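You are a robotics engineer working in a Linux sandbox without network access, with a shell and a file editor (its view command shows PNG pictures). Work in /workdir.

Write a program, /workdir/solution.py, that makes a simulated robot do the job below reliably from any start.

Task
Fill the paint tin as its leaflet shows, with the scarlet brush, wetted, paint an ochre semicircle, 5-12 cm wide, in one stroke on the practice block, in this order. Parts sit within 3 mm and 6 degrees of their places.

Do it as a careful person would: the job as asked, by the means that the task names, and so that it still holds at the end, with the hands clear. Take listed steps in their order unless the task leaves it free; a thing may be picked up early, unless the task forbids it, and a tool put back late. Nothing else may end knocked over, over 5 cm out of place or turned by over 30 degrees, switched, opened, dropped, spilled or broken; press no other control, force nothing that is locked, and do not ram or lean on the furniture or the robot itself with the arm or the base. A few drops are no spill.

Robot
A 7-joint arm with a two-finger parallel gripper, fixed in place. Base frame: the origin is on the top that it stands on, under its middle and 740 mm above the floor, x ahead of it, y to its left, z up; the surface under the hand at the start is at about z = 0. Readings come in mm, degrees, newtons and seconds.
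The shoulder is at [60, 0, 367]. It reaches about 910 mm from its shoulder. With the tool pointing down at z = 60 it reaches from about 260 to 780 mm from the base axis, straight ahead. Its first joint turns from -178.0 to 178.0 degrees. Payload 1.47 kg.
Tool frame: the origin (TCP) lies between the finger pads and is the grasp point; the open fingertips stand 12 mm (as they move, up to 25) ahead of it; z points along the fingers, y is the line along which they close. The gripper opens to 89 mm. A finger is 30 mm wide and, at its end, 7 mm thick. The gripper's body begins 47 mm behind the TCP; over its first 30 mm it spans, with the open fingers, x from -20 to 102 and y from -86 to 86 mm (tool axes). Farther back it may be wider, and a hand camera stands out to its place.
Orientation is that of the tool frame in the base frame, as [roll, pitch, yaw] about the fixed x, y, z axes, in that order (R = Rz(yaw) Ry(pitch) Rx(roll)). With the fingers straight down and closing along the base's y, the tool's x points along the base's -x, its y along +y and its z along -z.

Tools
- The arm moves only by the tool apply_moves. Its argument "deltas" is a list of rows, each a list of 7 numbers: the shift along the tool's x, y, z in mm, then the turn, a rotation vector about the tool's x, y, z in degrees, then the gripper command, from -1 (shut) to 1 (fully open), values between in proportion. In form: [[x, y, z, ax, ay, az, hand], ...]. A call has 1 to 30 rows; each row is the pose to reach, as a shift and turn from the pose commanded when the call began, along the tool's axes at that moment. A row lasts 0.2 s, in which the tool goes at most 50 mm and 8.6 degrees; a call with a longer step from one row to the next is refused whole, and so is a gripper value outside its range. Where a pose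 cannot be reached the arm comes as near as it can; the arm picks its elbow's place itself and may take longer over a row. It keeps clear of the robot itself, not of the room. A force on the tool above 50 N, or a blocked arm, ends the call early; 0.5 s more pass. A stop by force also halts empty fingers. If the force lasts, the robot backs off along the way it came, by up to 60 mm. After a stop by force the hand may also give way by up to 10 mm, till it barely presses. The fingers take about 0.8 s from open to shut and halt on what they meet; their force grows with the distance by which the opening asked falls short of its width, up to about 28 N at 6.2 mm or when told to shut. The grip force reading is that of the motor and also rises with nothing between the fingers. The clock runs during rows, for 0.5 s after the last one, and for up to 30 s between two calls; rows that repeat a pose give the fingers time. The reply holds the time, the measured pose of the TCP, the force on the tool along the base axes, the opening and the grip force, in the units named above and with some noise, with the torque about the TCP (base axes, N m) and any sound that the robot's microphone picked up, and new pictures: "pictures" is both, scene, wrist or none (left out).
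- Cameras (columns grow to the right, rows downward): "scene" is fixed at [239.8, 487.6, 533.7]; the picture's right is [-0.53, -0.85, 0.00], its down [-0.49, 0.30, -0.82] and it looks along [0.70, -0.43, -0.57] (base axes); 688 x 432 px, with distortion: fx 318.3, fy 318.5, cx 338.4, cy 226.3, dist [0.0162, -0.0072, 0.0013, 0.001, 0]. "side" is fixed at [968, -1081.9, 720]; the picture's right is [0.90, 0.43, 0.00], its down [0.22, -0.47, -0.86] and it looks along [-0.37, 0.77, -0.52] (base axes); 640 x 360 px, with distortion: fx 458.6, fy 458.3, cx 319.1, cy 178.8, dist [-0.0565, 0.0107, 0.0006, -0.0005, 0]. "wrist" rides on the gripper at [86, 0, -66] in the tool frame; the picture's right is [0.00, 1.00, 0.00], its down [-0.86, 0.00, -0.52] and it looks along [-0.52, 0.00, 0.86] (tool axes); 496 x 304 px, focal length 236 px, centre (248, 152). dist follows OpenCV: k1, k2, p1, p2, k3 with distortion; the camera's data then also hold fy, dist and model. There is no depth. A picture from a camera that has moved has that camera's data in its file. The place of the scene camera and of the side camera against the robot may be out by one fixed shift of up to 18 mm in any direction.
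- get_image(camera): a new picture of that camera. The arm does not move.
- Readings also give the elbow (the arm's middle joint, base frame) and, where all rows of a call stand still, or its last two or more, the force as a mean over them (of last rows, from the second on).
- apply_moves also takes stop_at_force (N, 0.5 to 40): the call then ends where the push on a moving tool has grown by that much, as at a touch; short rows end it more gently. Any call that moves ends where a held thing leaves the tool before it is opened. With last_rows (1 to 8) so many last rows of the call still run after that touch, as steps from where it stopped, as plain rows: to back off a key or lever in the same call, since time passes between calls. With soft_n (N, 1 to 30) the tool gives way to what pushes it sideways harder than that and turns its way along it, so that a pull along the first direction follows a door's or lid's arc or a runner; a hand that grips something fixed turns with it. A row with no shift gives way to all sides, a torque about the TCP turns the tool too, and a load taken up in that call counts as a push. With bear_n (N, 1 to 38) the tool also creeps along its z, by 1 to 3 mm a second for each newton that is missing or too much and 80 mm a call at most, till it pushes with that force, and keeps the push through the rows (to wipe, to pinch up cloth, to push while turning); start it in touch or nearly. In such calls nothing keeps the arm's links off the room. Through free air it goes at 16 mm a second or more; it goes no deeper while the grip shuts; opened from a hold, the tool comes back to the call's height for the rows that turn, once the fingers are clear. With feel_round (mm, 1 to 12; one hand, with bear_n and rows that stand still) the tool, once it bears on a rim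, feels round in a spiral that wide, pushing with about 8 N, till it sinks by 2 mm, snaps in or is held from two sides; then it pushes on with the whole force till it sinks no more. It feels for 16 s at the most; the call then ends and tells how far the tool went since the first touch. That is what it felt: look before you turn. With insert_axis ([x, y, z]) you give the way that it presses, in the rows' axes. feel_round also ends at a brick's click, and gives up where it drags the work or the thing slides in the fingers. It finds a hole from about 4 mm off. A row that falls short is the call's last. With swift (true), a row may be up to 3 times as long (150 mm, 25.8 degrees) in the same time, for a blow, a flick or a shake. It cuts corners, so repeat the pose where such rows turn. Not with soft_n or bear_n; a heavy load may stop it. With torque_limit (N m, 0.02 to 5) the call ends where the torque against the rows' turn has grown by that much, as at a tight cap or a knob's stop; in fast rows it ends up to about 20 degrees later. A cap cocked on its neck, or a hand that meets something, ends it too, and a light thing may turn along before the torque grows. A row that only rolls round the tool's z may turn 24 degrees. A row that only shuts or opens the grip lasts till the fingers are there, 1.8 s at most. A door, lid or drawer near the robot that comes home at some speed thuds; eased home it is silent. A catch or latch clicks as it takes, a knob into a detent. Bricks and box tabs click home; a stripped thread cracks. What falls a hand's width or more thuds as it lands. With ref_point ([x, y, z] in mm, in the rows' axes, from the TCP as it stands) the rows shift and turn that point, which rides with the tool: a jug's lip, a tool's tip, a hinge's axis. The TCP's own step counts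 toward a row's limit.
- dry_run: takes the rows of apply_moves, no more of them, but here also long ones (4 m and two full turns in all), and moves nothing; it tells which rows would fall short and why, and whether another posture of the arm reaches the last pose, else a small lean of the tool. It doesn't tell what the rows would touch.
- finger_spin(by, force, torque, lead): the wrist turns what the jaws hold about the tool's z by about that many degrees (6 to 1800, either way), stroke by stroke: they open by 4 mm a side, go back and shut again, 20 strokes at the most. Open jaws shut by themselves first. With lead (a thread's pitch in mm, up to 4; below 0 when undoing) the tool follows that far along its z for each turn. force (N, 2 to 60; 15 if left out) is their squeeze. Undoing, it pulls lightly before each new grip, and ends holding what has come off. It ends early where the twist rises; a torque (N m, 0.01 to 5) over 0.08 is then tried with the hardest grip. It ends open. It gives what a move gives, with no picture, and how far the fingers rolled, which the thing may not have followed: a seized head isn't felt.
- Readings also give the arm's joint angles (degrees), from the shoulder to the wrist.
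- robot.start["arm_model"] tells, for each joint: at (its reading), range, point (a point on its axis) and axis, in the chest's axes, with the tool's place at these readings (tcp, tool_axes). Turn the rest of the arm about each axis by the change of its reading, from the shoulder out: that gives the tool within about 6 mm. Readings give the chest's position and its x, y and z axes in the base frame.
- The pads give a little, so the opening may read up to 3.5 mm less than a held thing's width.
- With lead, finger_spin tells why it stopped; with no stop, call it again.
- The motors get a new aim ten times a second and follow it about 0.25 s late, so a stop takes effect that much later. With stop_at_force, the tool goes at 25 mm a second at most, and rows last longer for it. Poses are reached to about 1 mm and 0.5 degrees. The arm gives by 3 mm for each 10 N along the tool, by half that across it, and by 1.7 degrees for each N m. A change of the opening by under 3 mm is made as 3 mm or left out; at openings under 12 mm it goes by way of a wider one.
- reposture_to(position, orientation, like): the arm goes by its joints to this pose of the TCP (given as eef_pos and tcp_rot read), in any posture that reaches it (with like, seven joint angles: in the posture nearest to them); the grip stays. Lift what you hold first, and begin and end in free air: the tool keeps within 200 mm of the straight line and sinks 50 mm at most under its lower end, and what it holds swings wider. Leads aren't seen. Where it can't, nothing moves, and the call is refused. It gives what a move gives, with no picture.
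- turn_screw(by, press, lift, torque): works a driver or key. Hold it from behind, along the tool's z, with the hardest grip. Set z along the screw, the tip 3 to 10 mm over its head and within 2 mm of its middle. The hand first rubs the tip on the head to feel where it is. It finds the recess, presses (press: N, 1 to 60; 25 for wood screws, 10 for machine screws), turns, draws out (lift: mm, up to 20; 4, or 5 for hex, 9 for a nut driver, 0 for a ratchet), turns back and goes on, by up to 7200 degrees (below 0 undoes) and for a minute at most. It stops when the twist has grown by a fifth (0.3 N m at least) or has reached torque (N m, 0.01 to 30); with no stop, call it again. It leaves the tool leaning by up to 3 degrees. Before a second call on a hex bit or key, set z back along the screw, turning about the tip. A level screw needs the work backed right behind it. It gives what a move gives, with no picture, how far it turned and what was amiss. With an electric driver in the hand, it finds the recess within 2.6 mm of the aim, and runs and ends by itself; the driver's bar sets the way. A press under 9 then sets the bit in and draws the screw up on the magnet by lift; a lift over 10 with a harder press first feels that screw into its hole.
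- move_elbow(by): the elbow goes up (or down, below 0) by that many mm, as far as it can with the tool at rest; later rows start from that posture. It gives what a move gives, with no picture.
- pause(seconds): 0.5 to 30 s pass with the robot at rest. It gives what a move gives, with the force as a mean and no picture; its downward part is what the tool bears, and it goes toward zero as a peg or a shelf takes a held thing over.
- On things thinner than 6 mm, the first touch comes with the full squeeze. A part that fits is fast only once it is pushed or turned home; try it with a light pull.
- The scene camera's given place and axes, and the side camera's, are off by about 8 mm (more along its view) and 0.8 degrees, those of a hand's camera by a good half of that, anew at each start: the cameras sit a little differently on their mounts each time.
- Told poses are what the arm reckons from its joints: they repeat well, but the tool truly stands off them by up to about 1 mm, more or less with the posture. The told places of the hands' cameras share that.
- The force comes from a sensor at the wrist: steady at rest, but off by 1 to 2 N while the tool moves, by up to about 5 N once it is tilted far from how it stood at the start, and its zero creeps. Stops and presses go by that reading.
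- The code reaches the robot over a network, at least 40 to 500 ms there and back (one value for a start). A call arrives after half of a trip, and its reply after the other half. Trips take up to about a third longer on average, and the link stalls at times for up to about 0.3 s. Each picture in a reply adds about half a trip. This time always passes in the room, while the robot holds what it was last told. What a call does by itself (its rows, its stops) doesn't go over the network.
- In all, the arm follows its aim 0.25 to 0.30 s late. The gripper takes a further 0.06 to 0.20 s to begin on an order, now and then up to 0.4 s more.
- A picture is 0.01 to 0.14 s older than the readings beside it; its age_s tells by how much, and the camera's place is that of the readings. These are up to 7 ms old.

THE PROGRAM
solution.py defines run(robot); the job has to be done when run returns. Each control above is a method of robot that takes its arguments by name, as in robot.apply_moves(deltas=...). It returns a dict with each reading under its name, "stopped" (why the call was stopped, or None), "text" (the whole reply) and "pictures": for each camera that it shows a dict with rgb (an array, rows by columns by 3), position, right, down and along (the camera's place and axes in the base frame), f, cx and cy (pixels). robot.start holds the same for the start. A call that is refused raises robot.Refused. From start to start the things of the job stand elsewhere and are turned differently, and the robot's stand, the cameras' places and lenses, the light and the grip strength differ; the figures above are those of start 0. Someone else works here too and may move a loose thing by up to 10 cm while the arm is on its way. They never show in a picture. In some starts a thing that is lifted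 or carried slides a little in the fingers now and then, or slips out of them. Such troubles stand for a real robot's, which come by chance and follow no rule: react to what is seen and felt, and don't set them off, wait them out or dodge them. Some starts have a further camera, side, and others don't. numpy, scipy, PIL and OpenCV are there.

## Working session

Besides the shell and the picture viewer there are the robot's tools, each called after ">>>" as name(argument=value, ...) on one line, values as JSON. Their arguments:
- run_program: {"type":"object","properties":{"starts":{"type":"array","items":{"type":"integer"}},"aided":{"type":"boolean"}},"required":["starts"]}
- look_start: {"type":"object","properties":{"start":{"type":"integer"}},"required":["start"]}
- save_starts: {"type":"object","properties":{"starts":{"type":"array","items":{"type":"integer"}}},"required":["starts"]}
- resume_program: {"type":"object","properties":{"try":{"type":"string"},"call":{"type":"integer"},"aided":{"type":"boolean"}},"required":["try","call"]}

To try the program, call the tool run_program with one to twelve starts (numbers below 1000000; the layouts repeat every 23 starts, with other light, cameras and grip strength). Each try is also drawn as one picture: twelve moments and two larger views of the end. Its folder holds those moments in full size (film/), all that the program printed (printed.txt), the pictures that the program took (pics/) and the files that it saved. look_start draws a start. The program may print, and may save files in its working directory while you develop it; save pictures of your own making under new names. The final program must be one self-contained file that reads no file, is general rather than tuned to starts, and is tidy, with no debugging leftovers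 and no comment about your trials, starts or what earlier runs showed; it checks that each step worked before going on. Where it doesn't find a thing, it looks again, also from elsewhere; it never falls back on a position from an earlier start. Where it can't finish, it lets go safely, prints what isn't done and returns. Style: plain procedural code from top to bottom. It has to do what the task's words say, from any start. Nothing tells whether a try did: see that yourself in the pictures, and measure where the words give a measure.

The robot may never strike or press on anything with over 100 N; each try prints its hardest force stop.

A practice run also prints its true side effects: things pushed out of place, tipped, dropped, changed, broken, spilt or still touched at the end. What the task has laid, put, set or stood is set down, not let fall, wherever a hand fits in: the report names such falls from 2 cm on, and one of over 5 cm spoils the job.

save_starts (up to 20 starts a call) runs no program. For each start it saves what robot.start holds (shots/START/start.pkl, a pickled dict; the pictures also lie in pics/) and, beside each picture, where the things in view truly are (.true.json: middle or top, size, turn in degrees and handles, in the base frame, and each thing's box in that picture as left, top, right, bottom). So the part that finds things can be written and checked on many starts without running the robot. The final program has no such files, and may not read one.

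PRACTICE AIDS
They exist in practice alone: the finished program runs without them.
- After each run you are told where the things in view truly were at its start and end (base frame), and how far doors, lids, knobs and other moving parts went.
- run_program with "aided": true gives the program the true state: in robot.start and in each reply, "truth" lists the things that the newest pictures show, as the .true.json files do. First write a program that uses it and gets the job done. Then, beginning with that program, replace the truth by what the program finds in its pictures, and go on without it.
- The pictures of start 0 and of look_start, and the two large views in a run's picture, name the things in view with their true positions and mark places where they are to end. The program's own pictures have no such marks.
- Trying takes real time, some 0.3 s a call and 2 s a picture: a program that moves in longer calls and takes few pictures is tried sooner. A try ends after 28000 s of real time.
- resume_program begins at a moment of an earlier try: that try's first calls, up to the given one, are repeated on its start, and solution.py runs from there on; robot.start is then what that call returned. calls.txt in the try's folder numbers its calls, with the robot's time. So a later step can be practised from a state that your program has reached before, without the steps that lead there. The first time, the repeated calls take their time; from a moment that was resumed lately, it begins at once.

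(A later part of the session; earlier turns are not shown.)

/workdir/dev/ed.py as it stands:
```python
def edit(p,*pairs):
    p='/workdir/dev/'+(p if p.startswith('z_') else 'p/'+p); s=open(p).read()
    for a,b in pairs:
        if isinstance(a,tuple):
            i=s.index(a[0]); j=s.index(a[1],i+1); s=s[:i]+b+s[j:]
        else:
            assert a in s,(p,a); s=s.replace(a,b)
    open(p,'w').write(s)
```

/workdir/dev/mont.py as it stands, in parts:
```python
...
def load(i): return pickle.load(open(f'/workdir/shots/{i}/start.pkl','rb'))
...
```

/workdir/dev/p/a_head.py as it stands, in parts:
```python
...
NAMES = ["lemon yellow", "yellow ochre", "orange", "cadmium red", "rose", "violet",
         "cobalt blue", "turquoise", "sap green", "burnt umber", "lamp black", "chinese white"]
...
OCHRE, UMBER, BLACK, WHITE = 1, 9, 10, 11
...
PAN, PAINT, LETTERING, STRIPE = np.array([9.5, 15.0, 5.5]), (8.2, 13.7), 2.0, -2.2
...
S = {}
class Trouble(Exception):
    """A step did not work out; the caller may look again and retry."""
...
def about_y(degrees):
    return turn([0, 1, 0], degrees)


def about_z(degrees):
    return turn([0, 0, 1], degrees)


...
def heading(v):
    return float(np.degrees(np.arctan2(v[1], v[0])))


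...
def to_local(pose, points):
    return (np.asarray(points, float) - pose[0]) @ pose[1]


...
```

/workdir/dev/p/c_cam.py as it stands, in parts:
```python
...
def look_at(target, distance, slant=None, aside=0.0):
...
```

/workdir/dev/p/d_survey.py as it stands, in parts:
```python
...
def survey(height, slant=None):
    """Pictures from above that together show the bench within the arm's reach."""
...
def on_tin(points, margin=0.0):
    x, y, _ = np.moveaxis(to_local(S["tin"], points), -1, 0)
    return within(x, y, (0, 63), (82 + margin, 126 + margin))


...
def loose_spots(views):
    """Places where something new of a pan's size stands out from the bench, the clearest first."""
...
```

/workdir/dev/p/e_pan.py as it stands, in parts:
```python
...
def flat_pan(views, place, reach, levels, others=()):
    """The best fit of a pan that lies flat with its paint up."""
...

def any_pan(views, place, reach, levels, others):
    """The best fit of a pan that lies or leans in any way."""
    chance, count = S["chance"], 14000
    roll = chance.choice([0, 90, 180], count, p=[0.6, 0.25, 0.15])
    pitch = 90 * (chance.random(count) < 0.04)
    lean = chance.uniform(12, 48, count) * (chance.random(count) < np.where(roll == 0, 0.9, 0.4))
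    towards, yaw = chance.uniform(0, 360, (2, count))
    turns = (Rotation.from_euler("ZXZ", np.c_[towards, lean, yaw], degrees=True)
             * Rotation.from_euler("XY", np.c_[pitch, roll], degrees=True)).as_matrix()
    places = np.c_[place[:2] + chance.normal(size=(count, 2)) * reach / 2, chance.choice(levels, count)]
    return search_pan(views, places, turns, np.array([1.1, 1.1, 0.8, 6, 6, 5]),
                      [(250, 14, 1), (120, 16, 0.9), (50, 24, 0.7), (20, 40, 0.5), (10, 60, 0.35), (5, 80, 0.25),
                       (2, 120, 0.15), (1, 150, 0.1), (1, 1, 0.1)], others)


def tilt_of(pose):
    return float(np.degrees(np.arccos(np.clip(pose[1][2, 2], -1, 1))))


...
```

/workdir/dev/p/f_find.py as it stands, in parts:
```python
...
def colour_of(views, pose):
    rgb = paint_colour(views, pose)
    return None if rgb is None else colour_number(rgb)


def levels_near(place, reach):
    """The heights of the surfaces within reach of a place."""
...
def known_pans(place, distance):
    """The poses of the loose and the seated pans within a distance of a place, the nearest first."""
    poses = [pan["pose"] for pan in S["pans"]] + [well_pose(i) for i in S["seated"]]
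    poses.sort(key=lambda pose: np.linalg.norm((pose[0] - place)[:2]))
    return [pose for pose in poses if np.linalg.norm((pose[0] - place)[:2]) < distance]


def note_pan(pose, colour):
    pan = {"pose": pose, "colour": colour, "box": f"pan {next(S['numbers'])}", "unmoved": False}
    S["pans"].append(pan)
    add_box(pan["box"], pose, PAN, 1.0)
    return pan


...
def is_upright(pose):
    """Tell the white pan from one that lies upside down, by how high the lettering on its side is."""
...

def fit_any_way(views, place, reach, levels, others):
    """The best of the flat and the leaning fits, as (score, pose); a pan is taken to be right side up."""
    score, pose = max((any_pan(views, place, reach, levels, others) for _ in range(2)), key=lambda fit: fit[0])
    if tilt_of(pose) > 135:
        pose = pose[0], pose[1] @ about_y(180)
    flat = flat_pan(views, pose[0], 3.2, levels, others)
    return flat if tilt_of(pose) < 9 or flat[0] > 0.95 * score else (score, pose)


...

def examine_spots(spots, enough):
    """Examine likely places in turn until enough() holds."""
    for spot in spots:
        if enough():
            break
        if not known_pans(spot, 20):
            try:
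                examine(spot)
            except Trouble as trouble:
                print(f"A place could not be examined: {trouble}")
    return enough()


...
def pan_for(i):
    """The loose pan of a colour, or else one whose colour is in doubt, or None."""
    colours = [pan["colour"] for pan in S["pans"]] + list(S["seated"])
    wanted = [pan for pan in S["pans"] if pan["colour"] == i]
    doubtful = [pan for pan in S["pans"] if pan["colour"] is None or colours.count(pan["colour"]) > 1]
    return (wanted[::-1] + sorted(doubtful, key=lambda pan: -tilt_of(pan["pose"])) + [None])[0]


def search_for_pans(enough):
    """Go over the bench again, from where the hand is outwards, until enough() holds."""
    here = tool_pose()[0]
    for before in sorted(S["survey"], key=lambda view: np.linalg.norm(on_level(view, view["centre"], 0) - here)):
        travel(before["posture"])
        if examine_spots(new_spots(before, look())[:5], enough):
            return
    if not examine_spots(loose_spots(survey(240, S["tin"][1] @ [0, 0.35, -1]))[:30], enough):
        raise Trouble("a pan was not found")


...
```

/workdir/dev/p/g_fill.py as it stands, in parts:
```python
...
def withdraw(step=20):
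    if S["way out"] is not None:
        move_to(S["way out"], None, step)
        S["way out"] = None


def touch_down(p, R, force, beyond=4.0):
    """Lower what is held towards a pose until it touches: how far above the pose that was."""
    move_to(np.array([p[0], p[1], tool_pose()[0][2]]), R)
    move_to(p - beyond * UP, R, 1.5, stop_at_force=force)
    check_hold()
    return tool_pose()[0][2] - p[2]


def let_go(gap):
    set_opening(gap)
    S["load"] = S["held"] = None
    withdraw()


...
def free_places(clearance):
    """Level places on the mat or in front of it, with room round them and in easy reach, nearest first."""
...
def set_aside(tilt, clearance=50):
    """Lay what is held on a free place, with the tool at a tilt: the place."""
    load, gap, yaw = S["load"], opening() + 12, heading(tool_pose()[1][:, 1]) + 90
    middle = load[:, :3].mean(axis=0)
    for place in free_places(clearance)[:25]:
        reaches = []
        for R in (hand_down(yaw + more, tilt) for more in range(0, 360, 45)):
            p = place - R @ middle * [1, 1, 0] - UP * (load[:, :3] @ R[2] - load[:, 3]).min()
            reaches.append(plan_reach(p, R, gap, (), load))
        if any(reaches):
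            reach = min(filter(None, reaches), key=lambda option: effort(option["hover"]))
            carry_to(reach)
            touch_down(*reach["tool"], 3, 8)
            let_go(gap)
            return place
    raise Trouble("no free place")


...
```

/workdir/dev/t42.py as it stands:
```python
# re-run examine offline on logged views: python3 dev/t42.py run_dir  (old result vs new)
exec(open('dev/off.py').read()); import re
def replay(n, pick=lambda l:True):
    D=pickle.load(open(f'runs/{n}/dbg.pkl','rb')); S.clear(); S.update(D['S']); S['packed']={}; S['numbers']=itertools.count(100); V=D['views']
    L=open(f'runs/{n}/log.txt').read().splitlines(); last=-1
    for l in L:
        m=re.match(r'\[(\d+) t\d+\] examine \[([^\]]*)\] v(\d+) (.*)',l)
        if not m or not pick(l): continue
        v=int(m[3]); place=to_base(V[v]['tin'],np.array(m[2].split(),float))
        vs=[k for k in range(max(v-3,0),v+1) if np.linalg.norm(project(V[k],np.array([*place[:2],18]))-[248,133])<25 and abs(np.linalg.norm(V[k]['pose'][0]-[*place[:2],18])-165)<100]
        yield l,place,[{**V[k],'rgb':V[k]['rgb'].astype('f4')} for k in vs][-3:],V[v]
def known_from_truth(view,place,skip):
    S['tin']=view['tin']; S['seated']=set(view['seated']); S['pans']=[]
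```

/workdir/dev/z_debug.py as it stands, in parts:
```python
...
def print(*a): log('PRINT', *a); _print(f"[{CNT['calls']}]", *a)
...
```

```bash
cd /workdir && python3 - <<'EOF'
exec(open('/workdir/dev/ed.py').read())
edit('e_pan.py',("def any_pan(views, place, reach, levels, others):","def any_pan(views, place, reach, levels, others=()):"))
edit('f_find.py',
(("def fit_any_way(","def examine_spots("),'''def fit_any_way(views, place, reach, levels, others=()):
    """The best of the flat and the leaning fits, as (score, pose); a pan is taken to be right side up."""
    score, pose = max((any_pan(views, place, reach, levels, others) for _ in range(2)), key=lambda fit: fit[0])
    if tilt_of(pose) > 135:
        pose = pose[0], pose[1] @ about_y(180)
    flat = flat_pan(views, pose[0], 3.2, levels, others)
    return flat if tilt_of(pose) < 9 or flat[0] > 0.95 * score else (score, pose)


def pan_on_another(views, place, levels):
    """The pose of a pan that lies or leans on another one, or None."""
    levels, others = levels + [level + 2 * PAN[2] for level in levels], known_pans(place, 60)
    score, pose = max(flat_pan(views, place, 19, levels, others), fit_any_way(views, place, 19, levels, others),
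                      key=lambda fit: fit[0])
    return pose if score > 60 and colour_of(views, pose) not in known_colours() else None


def examine(place):
    """Look closely at a place and note the new pan that lies there, if there is one."""
    levels, outward = levels_near(place, 26), heading(place - S["shoulder"])
    place = np.array([place[0], place[1], max(levels) + PAN[2]])
    slants = [about_z(outward + aside) @ [0.6, 0, -1] for aside in (0, 120, 240)]
    views = [look_at(place, 165, slants[0])]
    score, pose = flat_pan(views, place, 11, levels)
    if score < 100 or len(levels) > 1 or known_pans(pose[0], 10):
        if score < 34 and any_pan(views, place, 11, levels)[0] < 34:
            return None
        views += [look_at(place, 165, slant) for slant in slants[1:]]
        score, pose = fit_any_way(views, place, 11, levels)
    if score < 38 + 10 * (tilt_of(pose) > 45 and on_tin(pose[0])) or known_pans(pose[0], 10):
        pose = pan_on_another(views, place, levels)
        if pose is None:
            return None
    colour = colour_of(views, pose)
    if colour == WHITE and tilt_of(pose) < 1 and not is_upright(pose):
        pose, colour = (pose[0], pose[1] @ about_y(180)), None
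    return note_pan(pose, colour)


'''),
("def note_pan(",'''def known_colours():
    return [pan["colour"] for pan in S["pans"]] + list(S["seated"])


def note_pan('''),
("""    colours = [pan["colour"] for pan in S["pans"]] + list(S["seated"])
    wanted""","    wanted"),
("""or colours.count(pan["colour"]) > 1]""","""or known_colours().count(pan["colour"]) > 1]"""),
("""    if not examine_spots(loose_spots(survey(240, S["tin"][1] @ [0, 0.35, -1]))[:30], enough):
        raise Trouble("a pan was not found")
""","""    if examine_spots(loose_spots(survey(240, S["tin"][1] @ [0, 0.35, -1]))[:30], enough):
        return
    if not examine_spots([pose[0] for pose in known_pans(here, 1000)], enough, 0):
        raise Trouble("a pan was not found")
"""),
("""def examine_spots(spots, enough):
    \"\"\"Examine likely places in turn until enough() holds.\"\"\"""","""def examine_spots(spots, enough, apart=20):
    \"\"\"Examine in turn the likely places that lie apart from the known pans, until enough() holds.\"\"\""""),
("known_pans(spot, 20)","known_pans(spot, apart)"))
edit('g_fill.py',
("""    \"\"\"Lay what is held on a free place, with the tool at a tilt: the place.\"\"\"""",
 """    \"\"\"Lay what is held on a free place, with the tool at a tilt: the place.

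    Where it touches too high, something has come to lie there, and another place is tried.
    \"\"\""""),
("""    middle = load[:, :3].mean(axis=0)
    for place in free_places(clearance)[:25]:
        reaches = []
""","""    middle, occupied = load[:, :3].mean(axis=0), []
    for place in free_places(clearance)[:60]:
        if any(np.linalg.norm(place - other) < clearance + 20 for other in occupied):
            continue
        reaches = []
"""),
("""            touch_down(*reach["tool"], 3, 8)
            let_go(gap)
            return place
""","""            if touch_down(*reach["tool"], 3, 8) < 6 or len(occupied) == 2:
                let_go(gap)
                return place
            occupied.append(place)
            withdraw()
"""))
EOF
cat >> dev/t42.py <<'EOF'
def second(vs,place):
    levels=levels_near(place,26); levels=levels+[l+11 for l in levels]; others=known_pans(place,60); t=time.time()
    a=flat_pan(vs,place,19,levels,others); b=fit_any_way(vs,place,19,levels,others)
    return ' / '.join(f"{s:.0f} c{colour_of(vs,p)} t{tilt_of(p):.0f} {to_local(S['tin'],p[0]).round()}" for s,p in (a,b))+f' {time.time()-t:.0f}s'
n=sys.argv[1]; k=0
for l,place,vs,v in replay(n,lambda l:'None' in l and int(l[1:].split()[0])<int(sys.argv[2])):
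    if len(vs)<3: continue
    known_from_truth(v,place,None)
    for nm,t in v['truth'].items():
        if 'pan' in nm and nm[:-10] in NAMES and not (n=='039_start38' and ('lemon' in nm or ('black' in nm and k%2==0))) and t['tilt']==0: note_pan((np.array(t['centre'],float),about_z(t['yaw'])),NAMES.index(nm[:-10]))
    k+=1; print(l[:50],'=>',second(vs,place))
EOF
(python3 dev/t42.py 039_start38 800 > /tmp/a.txt 2>&1 & python3 dev/t42.py 035_start38 700 > /tmp/b.txt 2>&1; wait); cat /tmp/a.txt; echo; cat /tmp/b.txt
```

```text
[183 t378] examine [-200.   -24.5   11.7] v56 None => 102 c0 t0 [-200.  -24.   28.] / 102 c0 t0 [-200.  -24.   28.] 1s
[193 t398] examine [-199.5  -19.    18. ] v60 None => 106 c0 t0 [-200.  -24.   28.] / 106 c0 t0 [-200.  -24.   28.] 1s
[203 t419] examine [-201.     0.5   18. ] v64 None => 36 c10 t0 [-200.  -12.   17.] / 27 c10 t18 [-198.   -5.   32.] 1s
[226 t464] examine [-184.5  -19.    18. ] v72 None => 106 c0 t0 [-201.  -24.   28.] / 106 c0 t0 [-201.  -24.   28.] 1s
[303 t612] examine [-196.5  -14.5   14. ] v94 None => 109 c0 t0 [-200.  -24.   28.] / 109 c0 t0 [-200.  -24.   28.] 1s
[309 t621] examine [-396.   120.5   14. ] v97 None => 40 c3 t0 [-385.  109.   28.] / 73 c3 t19 [-384.  106.   25.] 1s
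[318 t640] examine [-129.    27.5   14. ] v101 Non => -5 c10 t0 [-148.   33.   17.] / 5 c10 t17 [-153.   32.   21.] 1s
[330 t663] examine [-202.5  -14.5   18. ] v105 Non => 110 c0 t0 [-200.  -24.   28.] / 110 c0 t0 [-200.  -24.   28.] 1s
[455 t911] examine [-142.5   98.    14. ] v143 Non => -3 c10 t0 [-153.  114.   17.] / 5 c10 t36 [-154.  116.   24.] 1s
[557 t1124] examine [-193.5  -32.5   14. ] v173 No => 97 c0 t0 [-200.  -24.   28.] / 97 c0 t0 [-200.  -24.   28.] 1s
[661 t1328] examine [-192.   -32.5   14. ] v204 No => 95 c0 t0 [-200.  -24.   28.] / 95 c0 t0 [-200.  -24.   28.] 1s
[776 t1552] examine [-190.5  -31.    14. ] v239 No => 99 c0 t0 [-200.  -24.   28.] / 100 c0 t0 [-200.  -24.   28.] 1s
[783 t1569] examine [-216.   -26.5   14. ] v242 No => 99 c0 t0 [-200.  -24.   28.] / 98 c0 t0 [-200.  -24.   28.] 1s

[160 t328] examine [-59.5  36.   21.5] v53 None  => 10 c11 t0 [-42.  43.  20.] / 17 c0 t47 [-58.  37.  30.] 2s
[172 t353] examine [-58.5  36.5  18. ] v57 None  => 9 c11 t0 [-42.  47.  20.] / 12 c0 t76 [-59.  38.  34.] 2s
[179 t370] examine [-36. 134.  18.] v60 None  => 4 c11 t0 [-50. 133.  20.] / 12 c1 t94 [-17. 152.  30.] 1s
[186 t386] examine [-12.  80.  18.] v63 None  => 7 c10 t0 [-24.  67.  38.] / 23 c10 t87 [-11.  63.  25.] 2s
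[193 t403] examine [ 9.  78.5 18. ] v66 None  => 9 c10 t0 [18. 67. 38.] / 25 cNone t90 [ 5. 67. 26.] 2s
[200 t420] examine [-58.5  81.5  18. ] v69 None  => 6 c11 t0 [-58.  77.  18.] / 20 c10 t97 [-54.  64.  31.] 2s
[210 t441] examine [-58.5  29.   18. ] v73 None  => 7 c0 t0 [-67.  33.  38.] / 16 c0 t80 [-52.  34.  49.] 2s
[218 t457] examine [147. 281.  18.] v76 (None, 124 => 11 c10 t0 [165. 286.  17.] / 39 c10 t83 [140. 293.  12.] 1s
[226 t478] examine [145.9 281.6  11.5] v79 (None,  => 34 c9 t0 [143. 290.   6.] / 46 c8 t58 [149. 289.  11.] 1s
[236 t501] examine [152.8 281.6  11.5] v82 None  => 11 c10 t0 [164. 286.  17.] / 52 c10 t57 [156. 289.  11.] 1s
[249 t526] examine [142.5 284.   18. ] v86 None  => 11 c9 t0 [156. 299.  17.] / 43 c10 t129 [142. 288.  23.] 1s
[256 t544] examine [15.  60.5 18. ] v89 None  => 6 c11 t0 [ 1. 64. 38.] / 33 cNone t96 [16. 66. 25.] 2s
[263 t561] examine [40.5 62.  18. ] v92 None  => 10 c10 t0 [43. 65. 38.] / 27 c10 t90 [33. 65. 25.] 2s
[282 t597] examine [-57.   30.5  18. ] v98 None  => 9 c11 t0 [-43.  37.  22.] / 15 c0 t69 [-60.  36.  34.] 2s
[293 t619] examine [ 4.5 60.5 18. ] v102 None  => 5 c10 t0 [16. 73. 27.] / 32 c10 t90 [15. 64. 25.] 2s
[302 t639] examine [57.  60.5 18. ] v106 None  => 7 c10 t0 [64. 65. 38.] / 30 c10 t94 [41. 64. 25.] 2s
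[368 t760] examine [36. 62. 18.] v126 (None, 105,  => 11 c10 t0 [25. 72. 33.] / 40 c10 t92 [38. 64. 25.] 2s
[380 t784] examine [43.9 70.1 31.3] v130 None  => 11 c10 t0 [26. 66. 38.] / 26 cNone t91 [37. 66. 25.] 2s
[391 t806] examine [16.5 62.  18. ] v134 None  => 10 c10 t0 [ 1. 72. 33.] / 38 c10 t94 [14. 64. 25.] 2s
[398 t823] examine [43.5 62.  18. ] v137 None  => 10 c11 t0 [36. 64. 38.] / 29 cNone t96 [41. 65. 24.] 2s
[422 t871] examine [145.5 281.   18. ] v145 (None, => 28 c9 t0 [144. 289.   6.] / 38 cNone t123 [151. 281.  10.] 1s
[440 t923] examine [137.6 283.6  10.3] v151 None  => 6 c9 t0 [147. 272.  17.] / 56 c8 t59 [144. 289.  11.] 1s
[451 t944] examine [42.  60.5 18. ] v155 None  => 10 c10 t0 [27. 72. 31.] / 39 c10 t91 [36. 64. 25.] 1s
[499 t1058] examine [156.  298.4  12. ] v166 None  => 17 c10 t0 [146. 286.   6.] / 40 c11 t92 [163. 279.  19.] 1s
[512 t1084] examine [148.5 279.5  18. ] v170 (None => 38 c9 t0 [142. 289.   6.] / 45 cNone t123 [156. 281.  11.] 1s
[520 t1105] examine [152.4 281.   10.9] v173 None  => 11 c10 t0 [164. 285.  17.] / 39 c10 t77 [159. 291.  11.] 1s
[533 t1131] examine [157.5 278.   18. ] v177 (None => 15 c10 t0 [141. 285.  17.] / 41 cNone t86 [148. 296.  11.] 1s
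[541 t1152] examine [168.  281.   10.3] v180 None  => 11 c10 t0 [163. 285.  17.] / 37 c10 t83 [162. 293.  11.] 1s
[593 t1256] examine [ 8.5 66.3 25. ] v197 None  => 10 c10 t0 [ 4. 73. 27.] / 35 c10 t92 [11. 64. 26.] 2s
[605 t1280] examine [-28.5 131.   18. ] v201 None  => 8 c0 t0 [-46. 144.  31.] / 8 c0 t0 [-46. 144.  31.] 1s
[618 t1306] examine [ 22.5 131.   18. ] v206 None  => 3 c11 t0 [ 15. 131.  20.] / 11 c10 t88 [ 32. 112.  28.] 1s
[628 t1327] examine [ 57. 137.  18.] v210 None  => 4 c11 t0 [ 54. 131.  20.] / 8 c5 t88 [ 51. 151.  39.] 1s
[638 t1344] examine [151.5 279.5  18. ] v213 (None => 39 c9 t0 [143. 289.   6.] / 35 cNone t87 [150. 295.  11.] 1s
[646 t1366] examine [153.8 281.   10.8] v216 (None => 11 c10 t0 [164. 285.  17.] / 33 c10 t56 [150. 281.  11.] 1s
[656 t1390] examine [161.9 280.8  10.8] v219 None  => 25 c9 t0 [148. 289.   6.] / 32 cNone t122 [163. 281.  10.] 1s
[669 t1415] examine [136.5 279.5  18. ] v223 None  => 39 c9 t0 [146. 289.   6.] / 37 cNone t88 [148. 295.  12.] 1s
[677 t1432] examine [45. 62. 18.] v226 None  => 9 c10 t0 [25. 73. 31.] / 39 c10 t94 [34. 64. 25.] 1s
```

```bash
cd /workdir && ls dev/p && wc -l dev/p/* && cat dev/build.sh
```

```text
a_head.py
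b_arm.py
c_cam.py
d_survey.py
e_pan.py
f_find.py
g_fill.py
h_paint.py
y_main.py
z_collect.py
  117 dev/p/a_head.py
  286 dev/p/b_arm.py
  368 dev/p/c_cam.py
  238 dev/p/d_survey.py
  135 dev/p/e_pan.py
  170 dev/p/f_find.py
  440 dev/p/g_fill.py
  311 dev/p/h_paint.py
   62 dev/p/y_main.py
   40 dev/p/z_collect.py
 2167 total
#!/bin/bash
cd /workdir; cat dev/p/[a-y]_*.py "$@" > solution.py; python3 -m py_compile solution.py; wc -l solution.py
```

```bash
cd /workdir && cat dev/p/a_head.py dev/p/b_arm.py
```

```text
"""Fill the paint tin as its leaflet shows, then paint an ochre semicircle on the practice block.

Lengths are in mm and angles in degrees. A pose is a pair (position, rotation matrix) in the base
frame. The tin's own frame has x along the rows of wells and y towards the open lid.
"""
import itertools

import cv2
import numpy as np
from scipy.ndimage import binary_fill_holes, distance_transform_edt, gaussian_filter1d
from scipy.optimize import least_squares, linear_sum_assignment
from scipy.spatial.transform import Rotation

# The leaflet's order: the row by the hinge from left to right, then the front row, then the tube.
NAMES = ["lemon yellow", "yellow ochre", "orange", "cadmium red", "rose", "violet",
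         "cobalt blue", "turquoise", "sap green", "burnt umber", "lamp black", "chinese white"]
COLOURS = np.array([[235, 215, 30], [190, 140, 45], [238, 110, 20], [210, 35, 30], [225, 90, 160],
                    [95, 45, 150], [35, 70, 185], [25, 150, 155], [60, 135, 35], [100, 58, 35],
                    [35, 35, 38], [235, 235, 228]], float)
HUES = np.array([60, 38, 20, 0, -45, -105, -129, -175, 108])
OCHRE, UMBER, BLACK, WHITE = 1, 9, 10, 11
EDGE_CONTRAST = 1.2
MAT_GREY = (105, 113, 110)

# Sizes of the things. Heights count from the table top.
MAT_TOP, TRAY_TOP, WELL_FLOOR, CHART_TOP, PAPER_TOP, CUP_TOP = 12.0, 21.0, 16.0, 14.0, 20.0, 62.0
TRAY = np.array([79.15, 60.05])
WELLS = np.array([[-59.5 + 23.8 * i, y] for y in (36.0, -10.0) for i in range(6)])
SWATCHES = np.array([[-59.7 + 23.9 * i, y, CHART_TOP] for y in (160.2, 105.0) for i in range(6)])
GROOVE = np.array([0.0, -46.5])
PAN, PAINT, LETTERING, STRIPE = np.array([9.5, 15.0, 5.5]), (8.2, 13.7), 2.0, -2.2
BLOCK = np.array([85.0, 62.5])
CUP_RADIUS, TUBE_LEVEL, BRUSH_LEVEL = 33.0, 24.0, 27.0
TUBE_RADIUS, BAND, GROOVE_LEVEL = 4.5, 45.0, 20.5
RESTS = {"tube": ((-35.5, 35.5), (4.5, 10, 12.5)), "brush": ((-31, 49), (6, 15, 14))}
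BENCH_LOW, BENCH_HIGH, LEAFLET_LEAN = (-450, -310), (450, 290), 25.0

# Places on the brush, from its tip; the angles by which it pivots in the fingers; the figure it paints.
TUFT, FERRULE_END, BRUSH_GRIP = 10.0, 46.0, 98.0
RUB_FEED, STROKE_FEED, LAST_SLOPE = 6.0, 64.0, 19.0
FIGURE_RADIUS, FIGURE_PLACES = 30.0, [(-40, -28), (40, -28), (-40, 28), (40, 28)]

# The hand: its camera, and how far the fingertips stand ahead of the TCP at each opening.
CAMERA_AT = np.array([86.0, 0.0, -66.0])
CAMERA_AXES = Rotation.from_matrix([[0, -0.8557, -0.5175], [1, 0, 0], [0, -0.5175, 0.8557]]).as_matrix()
TIP_GAPS, TIP_AHEAD = [0, 9, 19, 30, 40, 50, 70, 89], [24.5, 25.2, 25.3, 25.0, 24.1, 22.9, 19.0, 12.0]
UP = np.array([0.0, 0.0, 1.0])

# Things are carried with their lowest point at HOVER, over everything but the cup.
CLUTTER_TOP, HOVER = 35.0, 46.0

S = {}


class Trouble(Exception):
    """A step did not work out; the caller may look again and retry."""


# ---------------------------------------------------------------- geometry

def turn(axis, degrees):
    return cv2.Rodrigues(np.asarray(axis, float) * np.radians(degrees))[0]


def about_x(degrees):
    return turn([1, 0, 0], degrees)


def about_y(degrees):
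    return turn([0, 1, 0], degrees)


def about_z(degrees):
    return turn([0, 0, 1], degrees)


def rotation_vector(R):
    return Rotation.from_matrix(R).as_rotvec(degrees=True)


def unit(v):
    return np.asarray(v, float) / np.linalg.norm(v)


def wrap(degrees, period=360):
    return (degrees + period / 2) % period - period / 2


def heading(v):
    return float(np.degrees(np.arctan2(v[1], v[0])))


def hand_down(yaw, tilt=0.0):
    """Fingers down with the camera on the side that yaw points to; a positive tilt lifts the camera."""
    return about_z(yaw) @ np.diag([1.0, -1.0, -1.0]) @ about_y(tilt)


def flat_pose(x, y, yaw, z=0.0):
    return np.array([x, y, z], float), about_z(yaw)


def to_base(pose, points):
    return np.asarray(points, float) @ pose[1].T + pose[0]


def to_local(pose, points):
    return (np.asarray(points, float) - pose[0]) @ pose[1]


def grid_points(*axes):
    return np.array(list(itertools.product(*axes)), float)


def tip_ahead(gap):
    return float(np.interp(gap, TIP_GAPS, TIP_AHEAD))


# ---------------------------------------------------------------- arm model

def learn_arm(start):
    model, chest = start["arm_model"], np.array(start["chest position"])
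    S["arm"] = {"at": np.array(model["at"]), "range": np.array(model["range"]),
                "point": np.array(model["point"]) + chest,
                "axis": np.array([unit(a) for a in model["axis"]]),
                "tcp": np.array(model["tcp"]) + chest,
                "tool": Rotation.from_matrix(np.array(model["tool_axes"]).T).as_matrix()}
    S["shoulder"] = S["arm"]["point"][1]


def forward(q):
    """The tool's position and rotation, and each joint's point and axis."""
    arm, R, t = S["arm"], np.eye(3), np.zeros(3)
    points, axes = np.empty((7, 3)), np.empty((7, 3))
    for i in range(7):
        points[i], axes[i] = R @ arm["point"][i] + t, R @ arm["axis"][i]
        R = R @ turn(arm["axis"][i], q[i] - arm["at"][i])
        t = points[i] - R @ arm["point"][i]
    return R @ arm["tcp"] + t, R @ arm["tool"], points, axes


def solve_near(p, R, seed, tidy=False):
    """Joint angles for a pose, from a seed; tidy also brings the elbow over the arm's plane."""
    q, weight = np.array(seed, float), np.array([0, 0, 1, 0, 0.25, 0, 0])
    for step in range(45):
        here, axes_now, points, axes = forward(q)
        error = np.r_[p - here, 200 * cv2.Rodrigues(R @ axes_now.T)[0].ravel()]
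        miss = np.linalg.norm(error)
        if miss < 0.2 and (not tidy or step > 10):
            return q
        if step > 20 and miss > 15:
            return None
        J = np.r_[np.cross(axes, here - points).T, 200 * axes.T]
        change = np.degrees(J.T @ np.linalg.solve(J @ J.T + 16 * np.eye(6), error))
        if tidy and step < 14:
            null = np.linalg.svd(J)[2][-1]
            change -= null * np.clip(0.7 * (null @ (weight * q)) / (null @ (weight * null) + 0.02), -10, 10)
        q += change * min(1.0, 25 / max(np.abs(change).max(), 1e-9))
    return None


def within_limits(q, margin=4.0):
    low, high = S["arm"]["range"].T
    return q is not None and np.all(q > low + margin) and np.all(q < high - margin) and q[3] > 28


def postures(p, R):
    """The elbow-up postures that reach a pose, the plainest first."""
    wrist = p - 247 * R[:, 2] - S["shoulder"]
    if np.linalg.norm(wrist) > 715:
        return []
    found, steep = [], R[2, 2] < -0.9
    for fifth, sixth in ((0, 30 * steep), (90, 60), (-90, 60)):
        if steep and any(abs(q[2]) < 15 for q in found):
            break
        q = np.array([heading(wrist), 25, 0, 120, fifth, sixth, 0.0])
        M = forward(q)[1].T @ R
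        q[6] = np.degrees(np.arctan2(M[1, 0] - M[0, 1], M[0, 0] + M[1, 1]))
        q = solve_near(p, R, q, tidy=True)
        if q is not None:
            q[::2] = wrap(q[::2])
            if within_limits(q) and abs(q[2]) < 60 and all(np.abs(q - k).max() > 15 for k in found):
                found.append(q)
    return sorted(found, key=awkwardness)


def awkwardness(q):
    return (0.3 * abs(q[2]) + 0.15 * abs(q[4]) + max(0, 55 - q[3]) + 2 * max(0, q[3] - 170)
            + 0.5 * max(0, abs(q[2]) - 25) + max(0, abs(q[6]) - 150) + max(0, abs(q[4]) - 150) + max(0, -q[5] - 75))


# ---------------------------------------------------------------- obstacles

def add_box(name, pose, half, margin=1.0):
    S["boxes"][name] = (np.array(pose[0], float), np.array(pose[1], float), np.array(half, float), margin)
    S["packed"] = {}


def drop_box(name):
    S["boxes"].pop(name, None)
    S["packed"] = {}


def box_between(name, frame, low, high, margin=1.0):
    low, high = np.array(low, float), np.array(high, float)
    add_box(name, (to_base(frame, (low + high) / 2), frame[1]), (high - low) / 2, margin)


def room_around(balls, ignore=()):
    """The least free distance between balls (x, y, z, radius) and the known obstacles."""
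    key = tuple(ignore)
    if key not in S["packed"]:
        kept = [box for name, box in S["boxes"].items() if name not in ignore]
        S["packed"][key] = [np.array(column) for column in zip(*kept)]
    centre, axes, half, margin = S["packed"][key]
    over = np.abs((balls[None, :, :3] - centre[:, None]) @ axes) - half[:, None]
    distance = np.linalg.norm(np.maximum(over, 0), axis=2) + np.minimum(over.max(axis=2), 0)
    return float((distance - balls[:, 3] - margin[:, None]).min())


def hand_balls(gap):
    """Balls in the tool frame that cover the hand at an opening."""
    key = round(gap)
    if key not in S["hands"]:
        tip, half = tip_ahead(key), key / 2
        side = [[x, half + y, tip - z, 0] for x in (-15, -7.5, 0, 7.5, 15)
                for y, z in ((0, 0), (7, 0), (0, 7), (7, 7), (0, 16), (13, 16), (13, 30), (0, 30))]
        side += [[x, half + 8, tip - 48, 12] for x in (-8, 8)]
        side += [[0, half * 0.85 + 26, tip - 60, 13], [0, half * 0.72 + 43, tip - 78, 14]]
        side += [[x, y, -49, 3] for x in (-23, 23) for y in (0, 25, 49)]
        side += [[0, 26, -74, 29], [0, 22, -106, 35], [0, 16, -136, 40]]
        middle = [[91, 0, -83, 24], [60, 0, -108, 14], [-42, 0, -102, 30],
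                  [0, 0, -172, 52], [0, 0, -215, 46], [0, 0, -255, 48]]
        S["hands"][key] = np.r_[side, np.array(side) * [1, -1, 1, 1], middle]
    return S["hands"][key]


def hand_room(p, R, gap, ignore=(), load=None):
    balls = hand_balls(gap) if load is None else np.r_[hand_balls(gap), load]
    return room_around(np.c_[balls[:, :3] @ R.T + p, balls[:, 3]], ignore)


def arm_room(points):
    along = np.linspace(0, 1, 5)[:, None]
    return room_around(np.c_[points[5] + along * (points[3] - points[5]), [68, 78, 72, 72, 80]], ("column",))


def posture_room(q, gap, ignore=(), load=None):
    p, R, points, _ = forward(q)
    return min(hand_room(p, R, gap, ignore, load), arm_room(points))


def posture_for(p, R, gap, ignore=(), load=None, room=0.0):
    """A posture for the pose in which hand and arm are free, or None."""
    if hand_room(p, R, gap, ignore, load) >= room:
        for q in postures(p, R):
            if arm_room(forward(q)[2]) >= 0:
                return q
    return None


def follow_poses(q, poses, gap, ignore=(), load=None, room=0.0):
    """The posture after passing through the poses from q, or None if one is blocked or out of reach."""
    for p, R in poses:
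        q = solve_near(p, R, q)
        if not within_limits(q, 2) or posture_room(q, gap, ignore, load) < room:
            return None
    return q


def stand_obstacles():
    base = flat_pose(0, 0, 0)
    box_between("table", base, [-2000, -2000, -100], [2000, 2000, 0])
    box_between("stand", base, [-141, -132, 67], [141, 219, 101], 4)
    box_between("foot", base, [-100, -100, 0], [100, 110, 70], 4)
    box_between("column", base, [-15, -75, 100], [135, 75, 470], 8)
    box_between("post", base, [-135, 140, 100], [-65, 210, 900], 8)


# ---------------------------------------------------------------- moving

def command(name, **arguments):
    try:
        reply = getattr(S["robot"], name)(**arguments)
    except S["robot"].Refused as refusal:
        raise Trouble(f"{name} was refused: {refusal}")
    S["now"] = reply
    return reply


def tool_pose():
    now = S["now"]
    return np.array(now["eef_pos"], float), Rotation.from_euler("xyz", now["tcp_rot"], degrees=True).as_matrix()


def joints():
    return np.array(S["now"]["joint angles"], float)


def opening():
    return float(S["now"]["finger_gap"])


def run_rows(poses, **options):
    """One call through the poses; tells whether something stopped it."""
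    here, axes = tool_pose()
    rows = [[float(v) for v in (*(axes.T @ (p - here)), *rotation_vector(axes.T @ R), S["grip"])]
            for p, R in poses]
    return bool(command("apply_moves", deltas=rows, **options)["stopped"])


def move_to(p, R=None, step=30.0, **options):
    """Move straight to a pose; tells whether something stopped the move."""
    while True:
        here, axes = tool_pose()
        spin = rotation_vector(axes.T @ (axes if R is None else R))
        count = int(max(1, np.ceil(np.linalg.norm(p - here) / step), np.ceil(np.linalg.norm(spin) / 7)))
        parts = [i / count for i in range(1, min(count, 29) + 1)]
        poses = [(here + (p - here) * t, axes @ turn(spin, t)) for t in parts + parts[-1:]]
        stopped = run_rows(poses, **options)
        if stopped or count <= 29:
            return stopped


def move_by(shift, step=30.0, **options):
    return move_to(tool_pose()[0] + shift, None, step, **options)


def set_opening(gap):
    S["grip"] = float(np.clip(gap / 44.5 - 1, -1, 1))
    run_rows([tool_pose()] * 2)


def way_is_free(route, gap, load):
    """Whether the straight joint moves through the postures keep off all obstacles."""
    first, last = (posture_room(q, gap, (), load) for q in (route[0], route[-1]))
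    start, end = forward(route[0])[0], forward(route[-1])[0]
    for a, b in zip(route, route[1:]):
        count = int(np.ceil(np.abs((b - a) * [3, 3, 2, 2, 1, 1, 0.5]).max() / 4)) + 1
        for t in np.arange(1, count + 1) / count:
            q = a + t * (b - a)
            p = forward(q)[0]
            need = min(7, first - 1 + 0.1 * np.linalg.norm(p - start), last - 1 + 0.1 * np.linalg.norm(p - end))
            if posture_room(q, gap, (), load) < need:
                return False
    return True


def plan_way(begin, goal, gap, load):
    """Postures from begin to goal, over the lowest of several arches that is free."""
    start, end = forward(begin)[0], forward(goal)[0]
    count = int(np.ceil(np.abs((goal - begin) * [1 / 30, 1 / 25, 1 / 45, 1 / 40, 1 / 60, 1 / 45, 1 / 165]).max()))
    for lift, pull in ((0, 0), (20, 0), (45, 0), (45, 70), (90, 0), (90, 90), (160, 60), (160, 170), (240, 220)):
        parts = [i / count for i in range(1, count)]
        route = [begin]
        for t in ([0] + parts + [1] if lift else parts):
            q = begin + t * (goal - begin)
            p, R = forward(q)[:2]
            outward = (p - S["shoulder"]) * [1, 1, 0]
            p = p - unit(outward) * np.clip(np.linalg.norm(outward) - 330, -pull, pull)
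            p[2] = start[2] + t * (end[2] - start[2]) + lift
            route.append(solve_near(p, R, q))
        route.append(goal)
        if all(within_limits(q, 1) for q in route[1:]) and way_is_free(route, gap, load):
            return route[1:]
    return None


def swing_to(q):
    """Go by the joints to a posture, or if that is refused, in rows along the same way; tells whether it was stopped."""
    p, R = forward(q)[:2]
    try:
        return bool(command("reposture_to", position=p.tolist(), like=q.tolist(),
                            orientation=Rotation.from_matrix(R).as_euler("xyz", degrees=True).tolist())["stopped"])
    except Trouble:
        begin = joints()
        count = int(np.abs(q - begin) @ [3, 3, 2, 2, 1, 1, 1] / 7) + 3
        way = [forward(begin + t * (q - begin))[:2] for t in np.linspace(0, 1, count)]
        for first in range(0, count, 20):
            poses = way[first:first + 20]
            if run_rows(poses + poses[-1:]) or np.linalg.norm(tool_pose()[0] - poses[-1][0]) > 5:
                return True
        return False


def travel(goal):
    """Go through free air to a posture, with whatever is held."""
    begin, gap, load = joints(), opening(), S["load"]
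    route = plan_way(begin, goal, gap, load)
    if route is None:
        middle = np.array([(begin[0] + goal[0]) / 2, 0, 0, 130, 0, 50, (begin[6] + goal[6]) / 2])
        legs = plan_way(begin, middle, gap, load), plan_way(middle, goal, gap, load)
        if None in legs:
            raise Trouble("no free way")
        route = legs[0] + legs[1]
    for q in route:
        if swing_to(q):
            raise Trouble("something stopped the arm on its way")


def effort(q):
    return awkwardness(q) + 0.12 * np.abs((q - joints()) * [1, 1, 1, 1, 1, 1, 0.6]).max()
```

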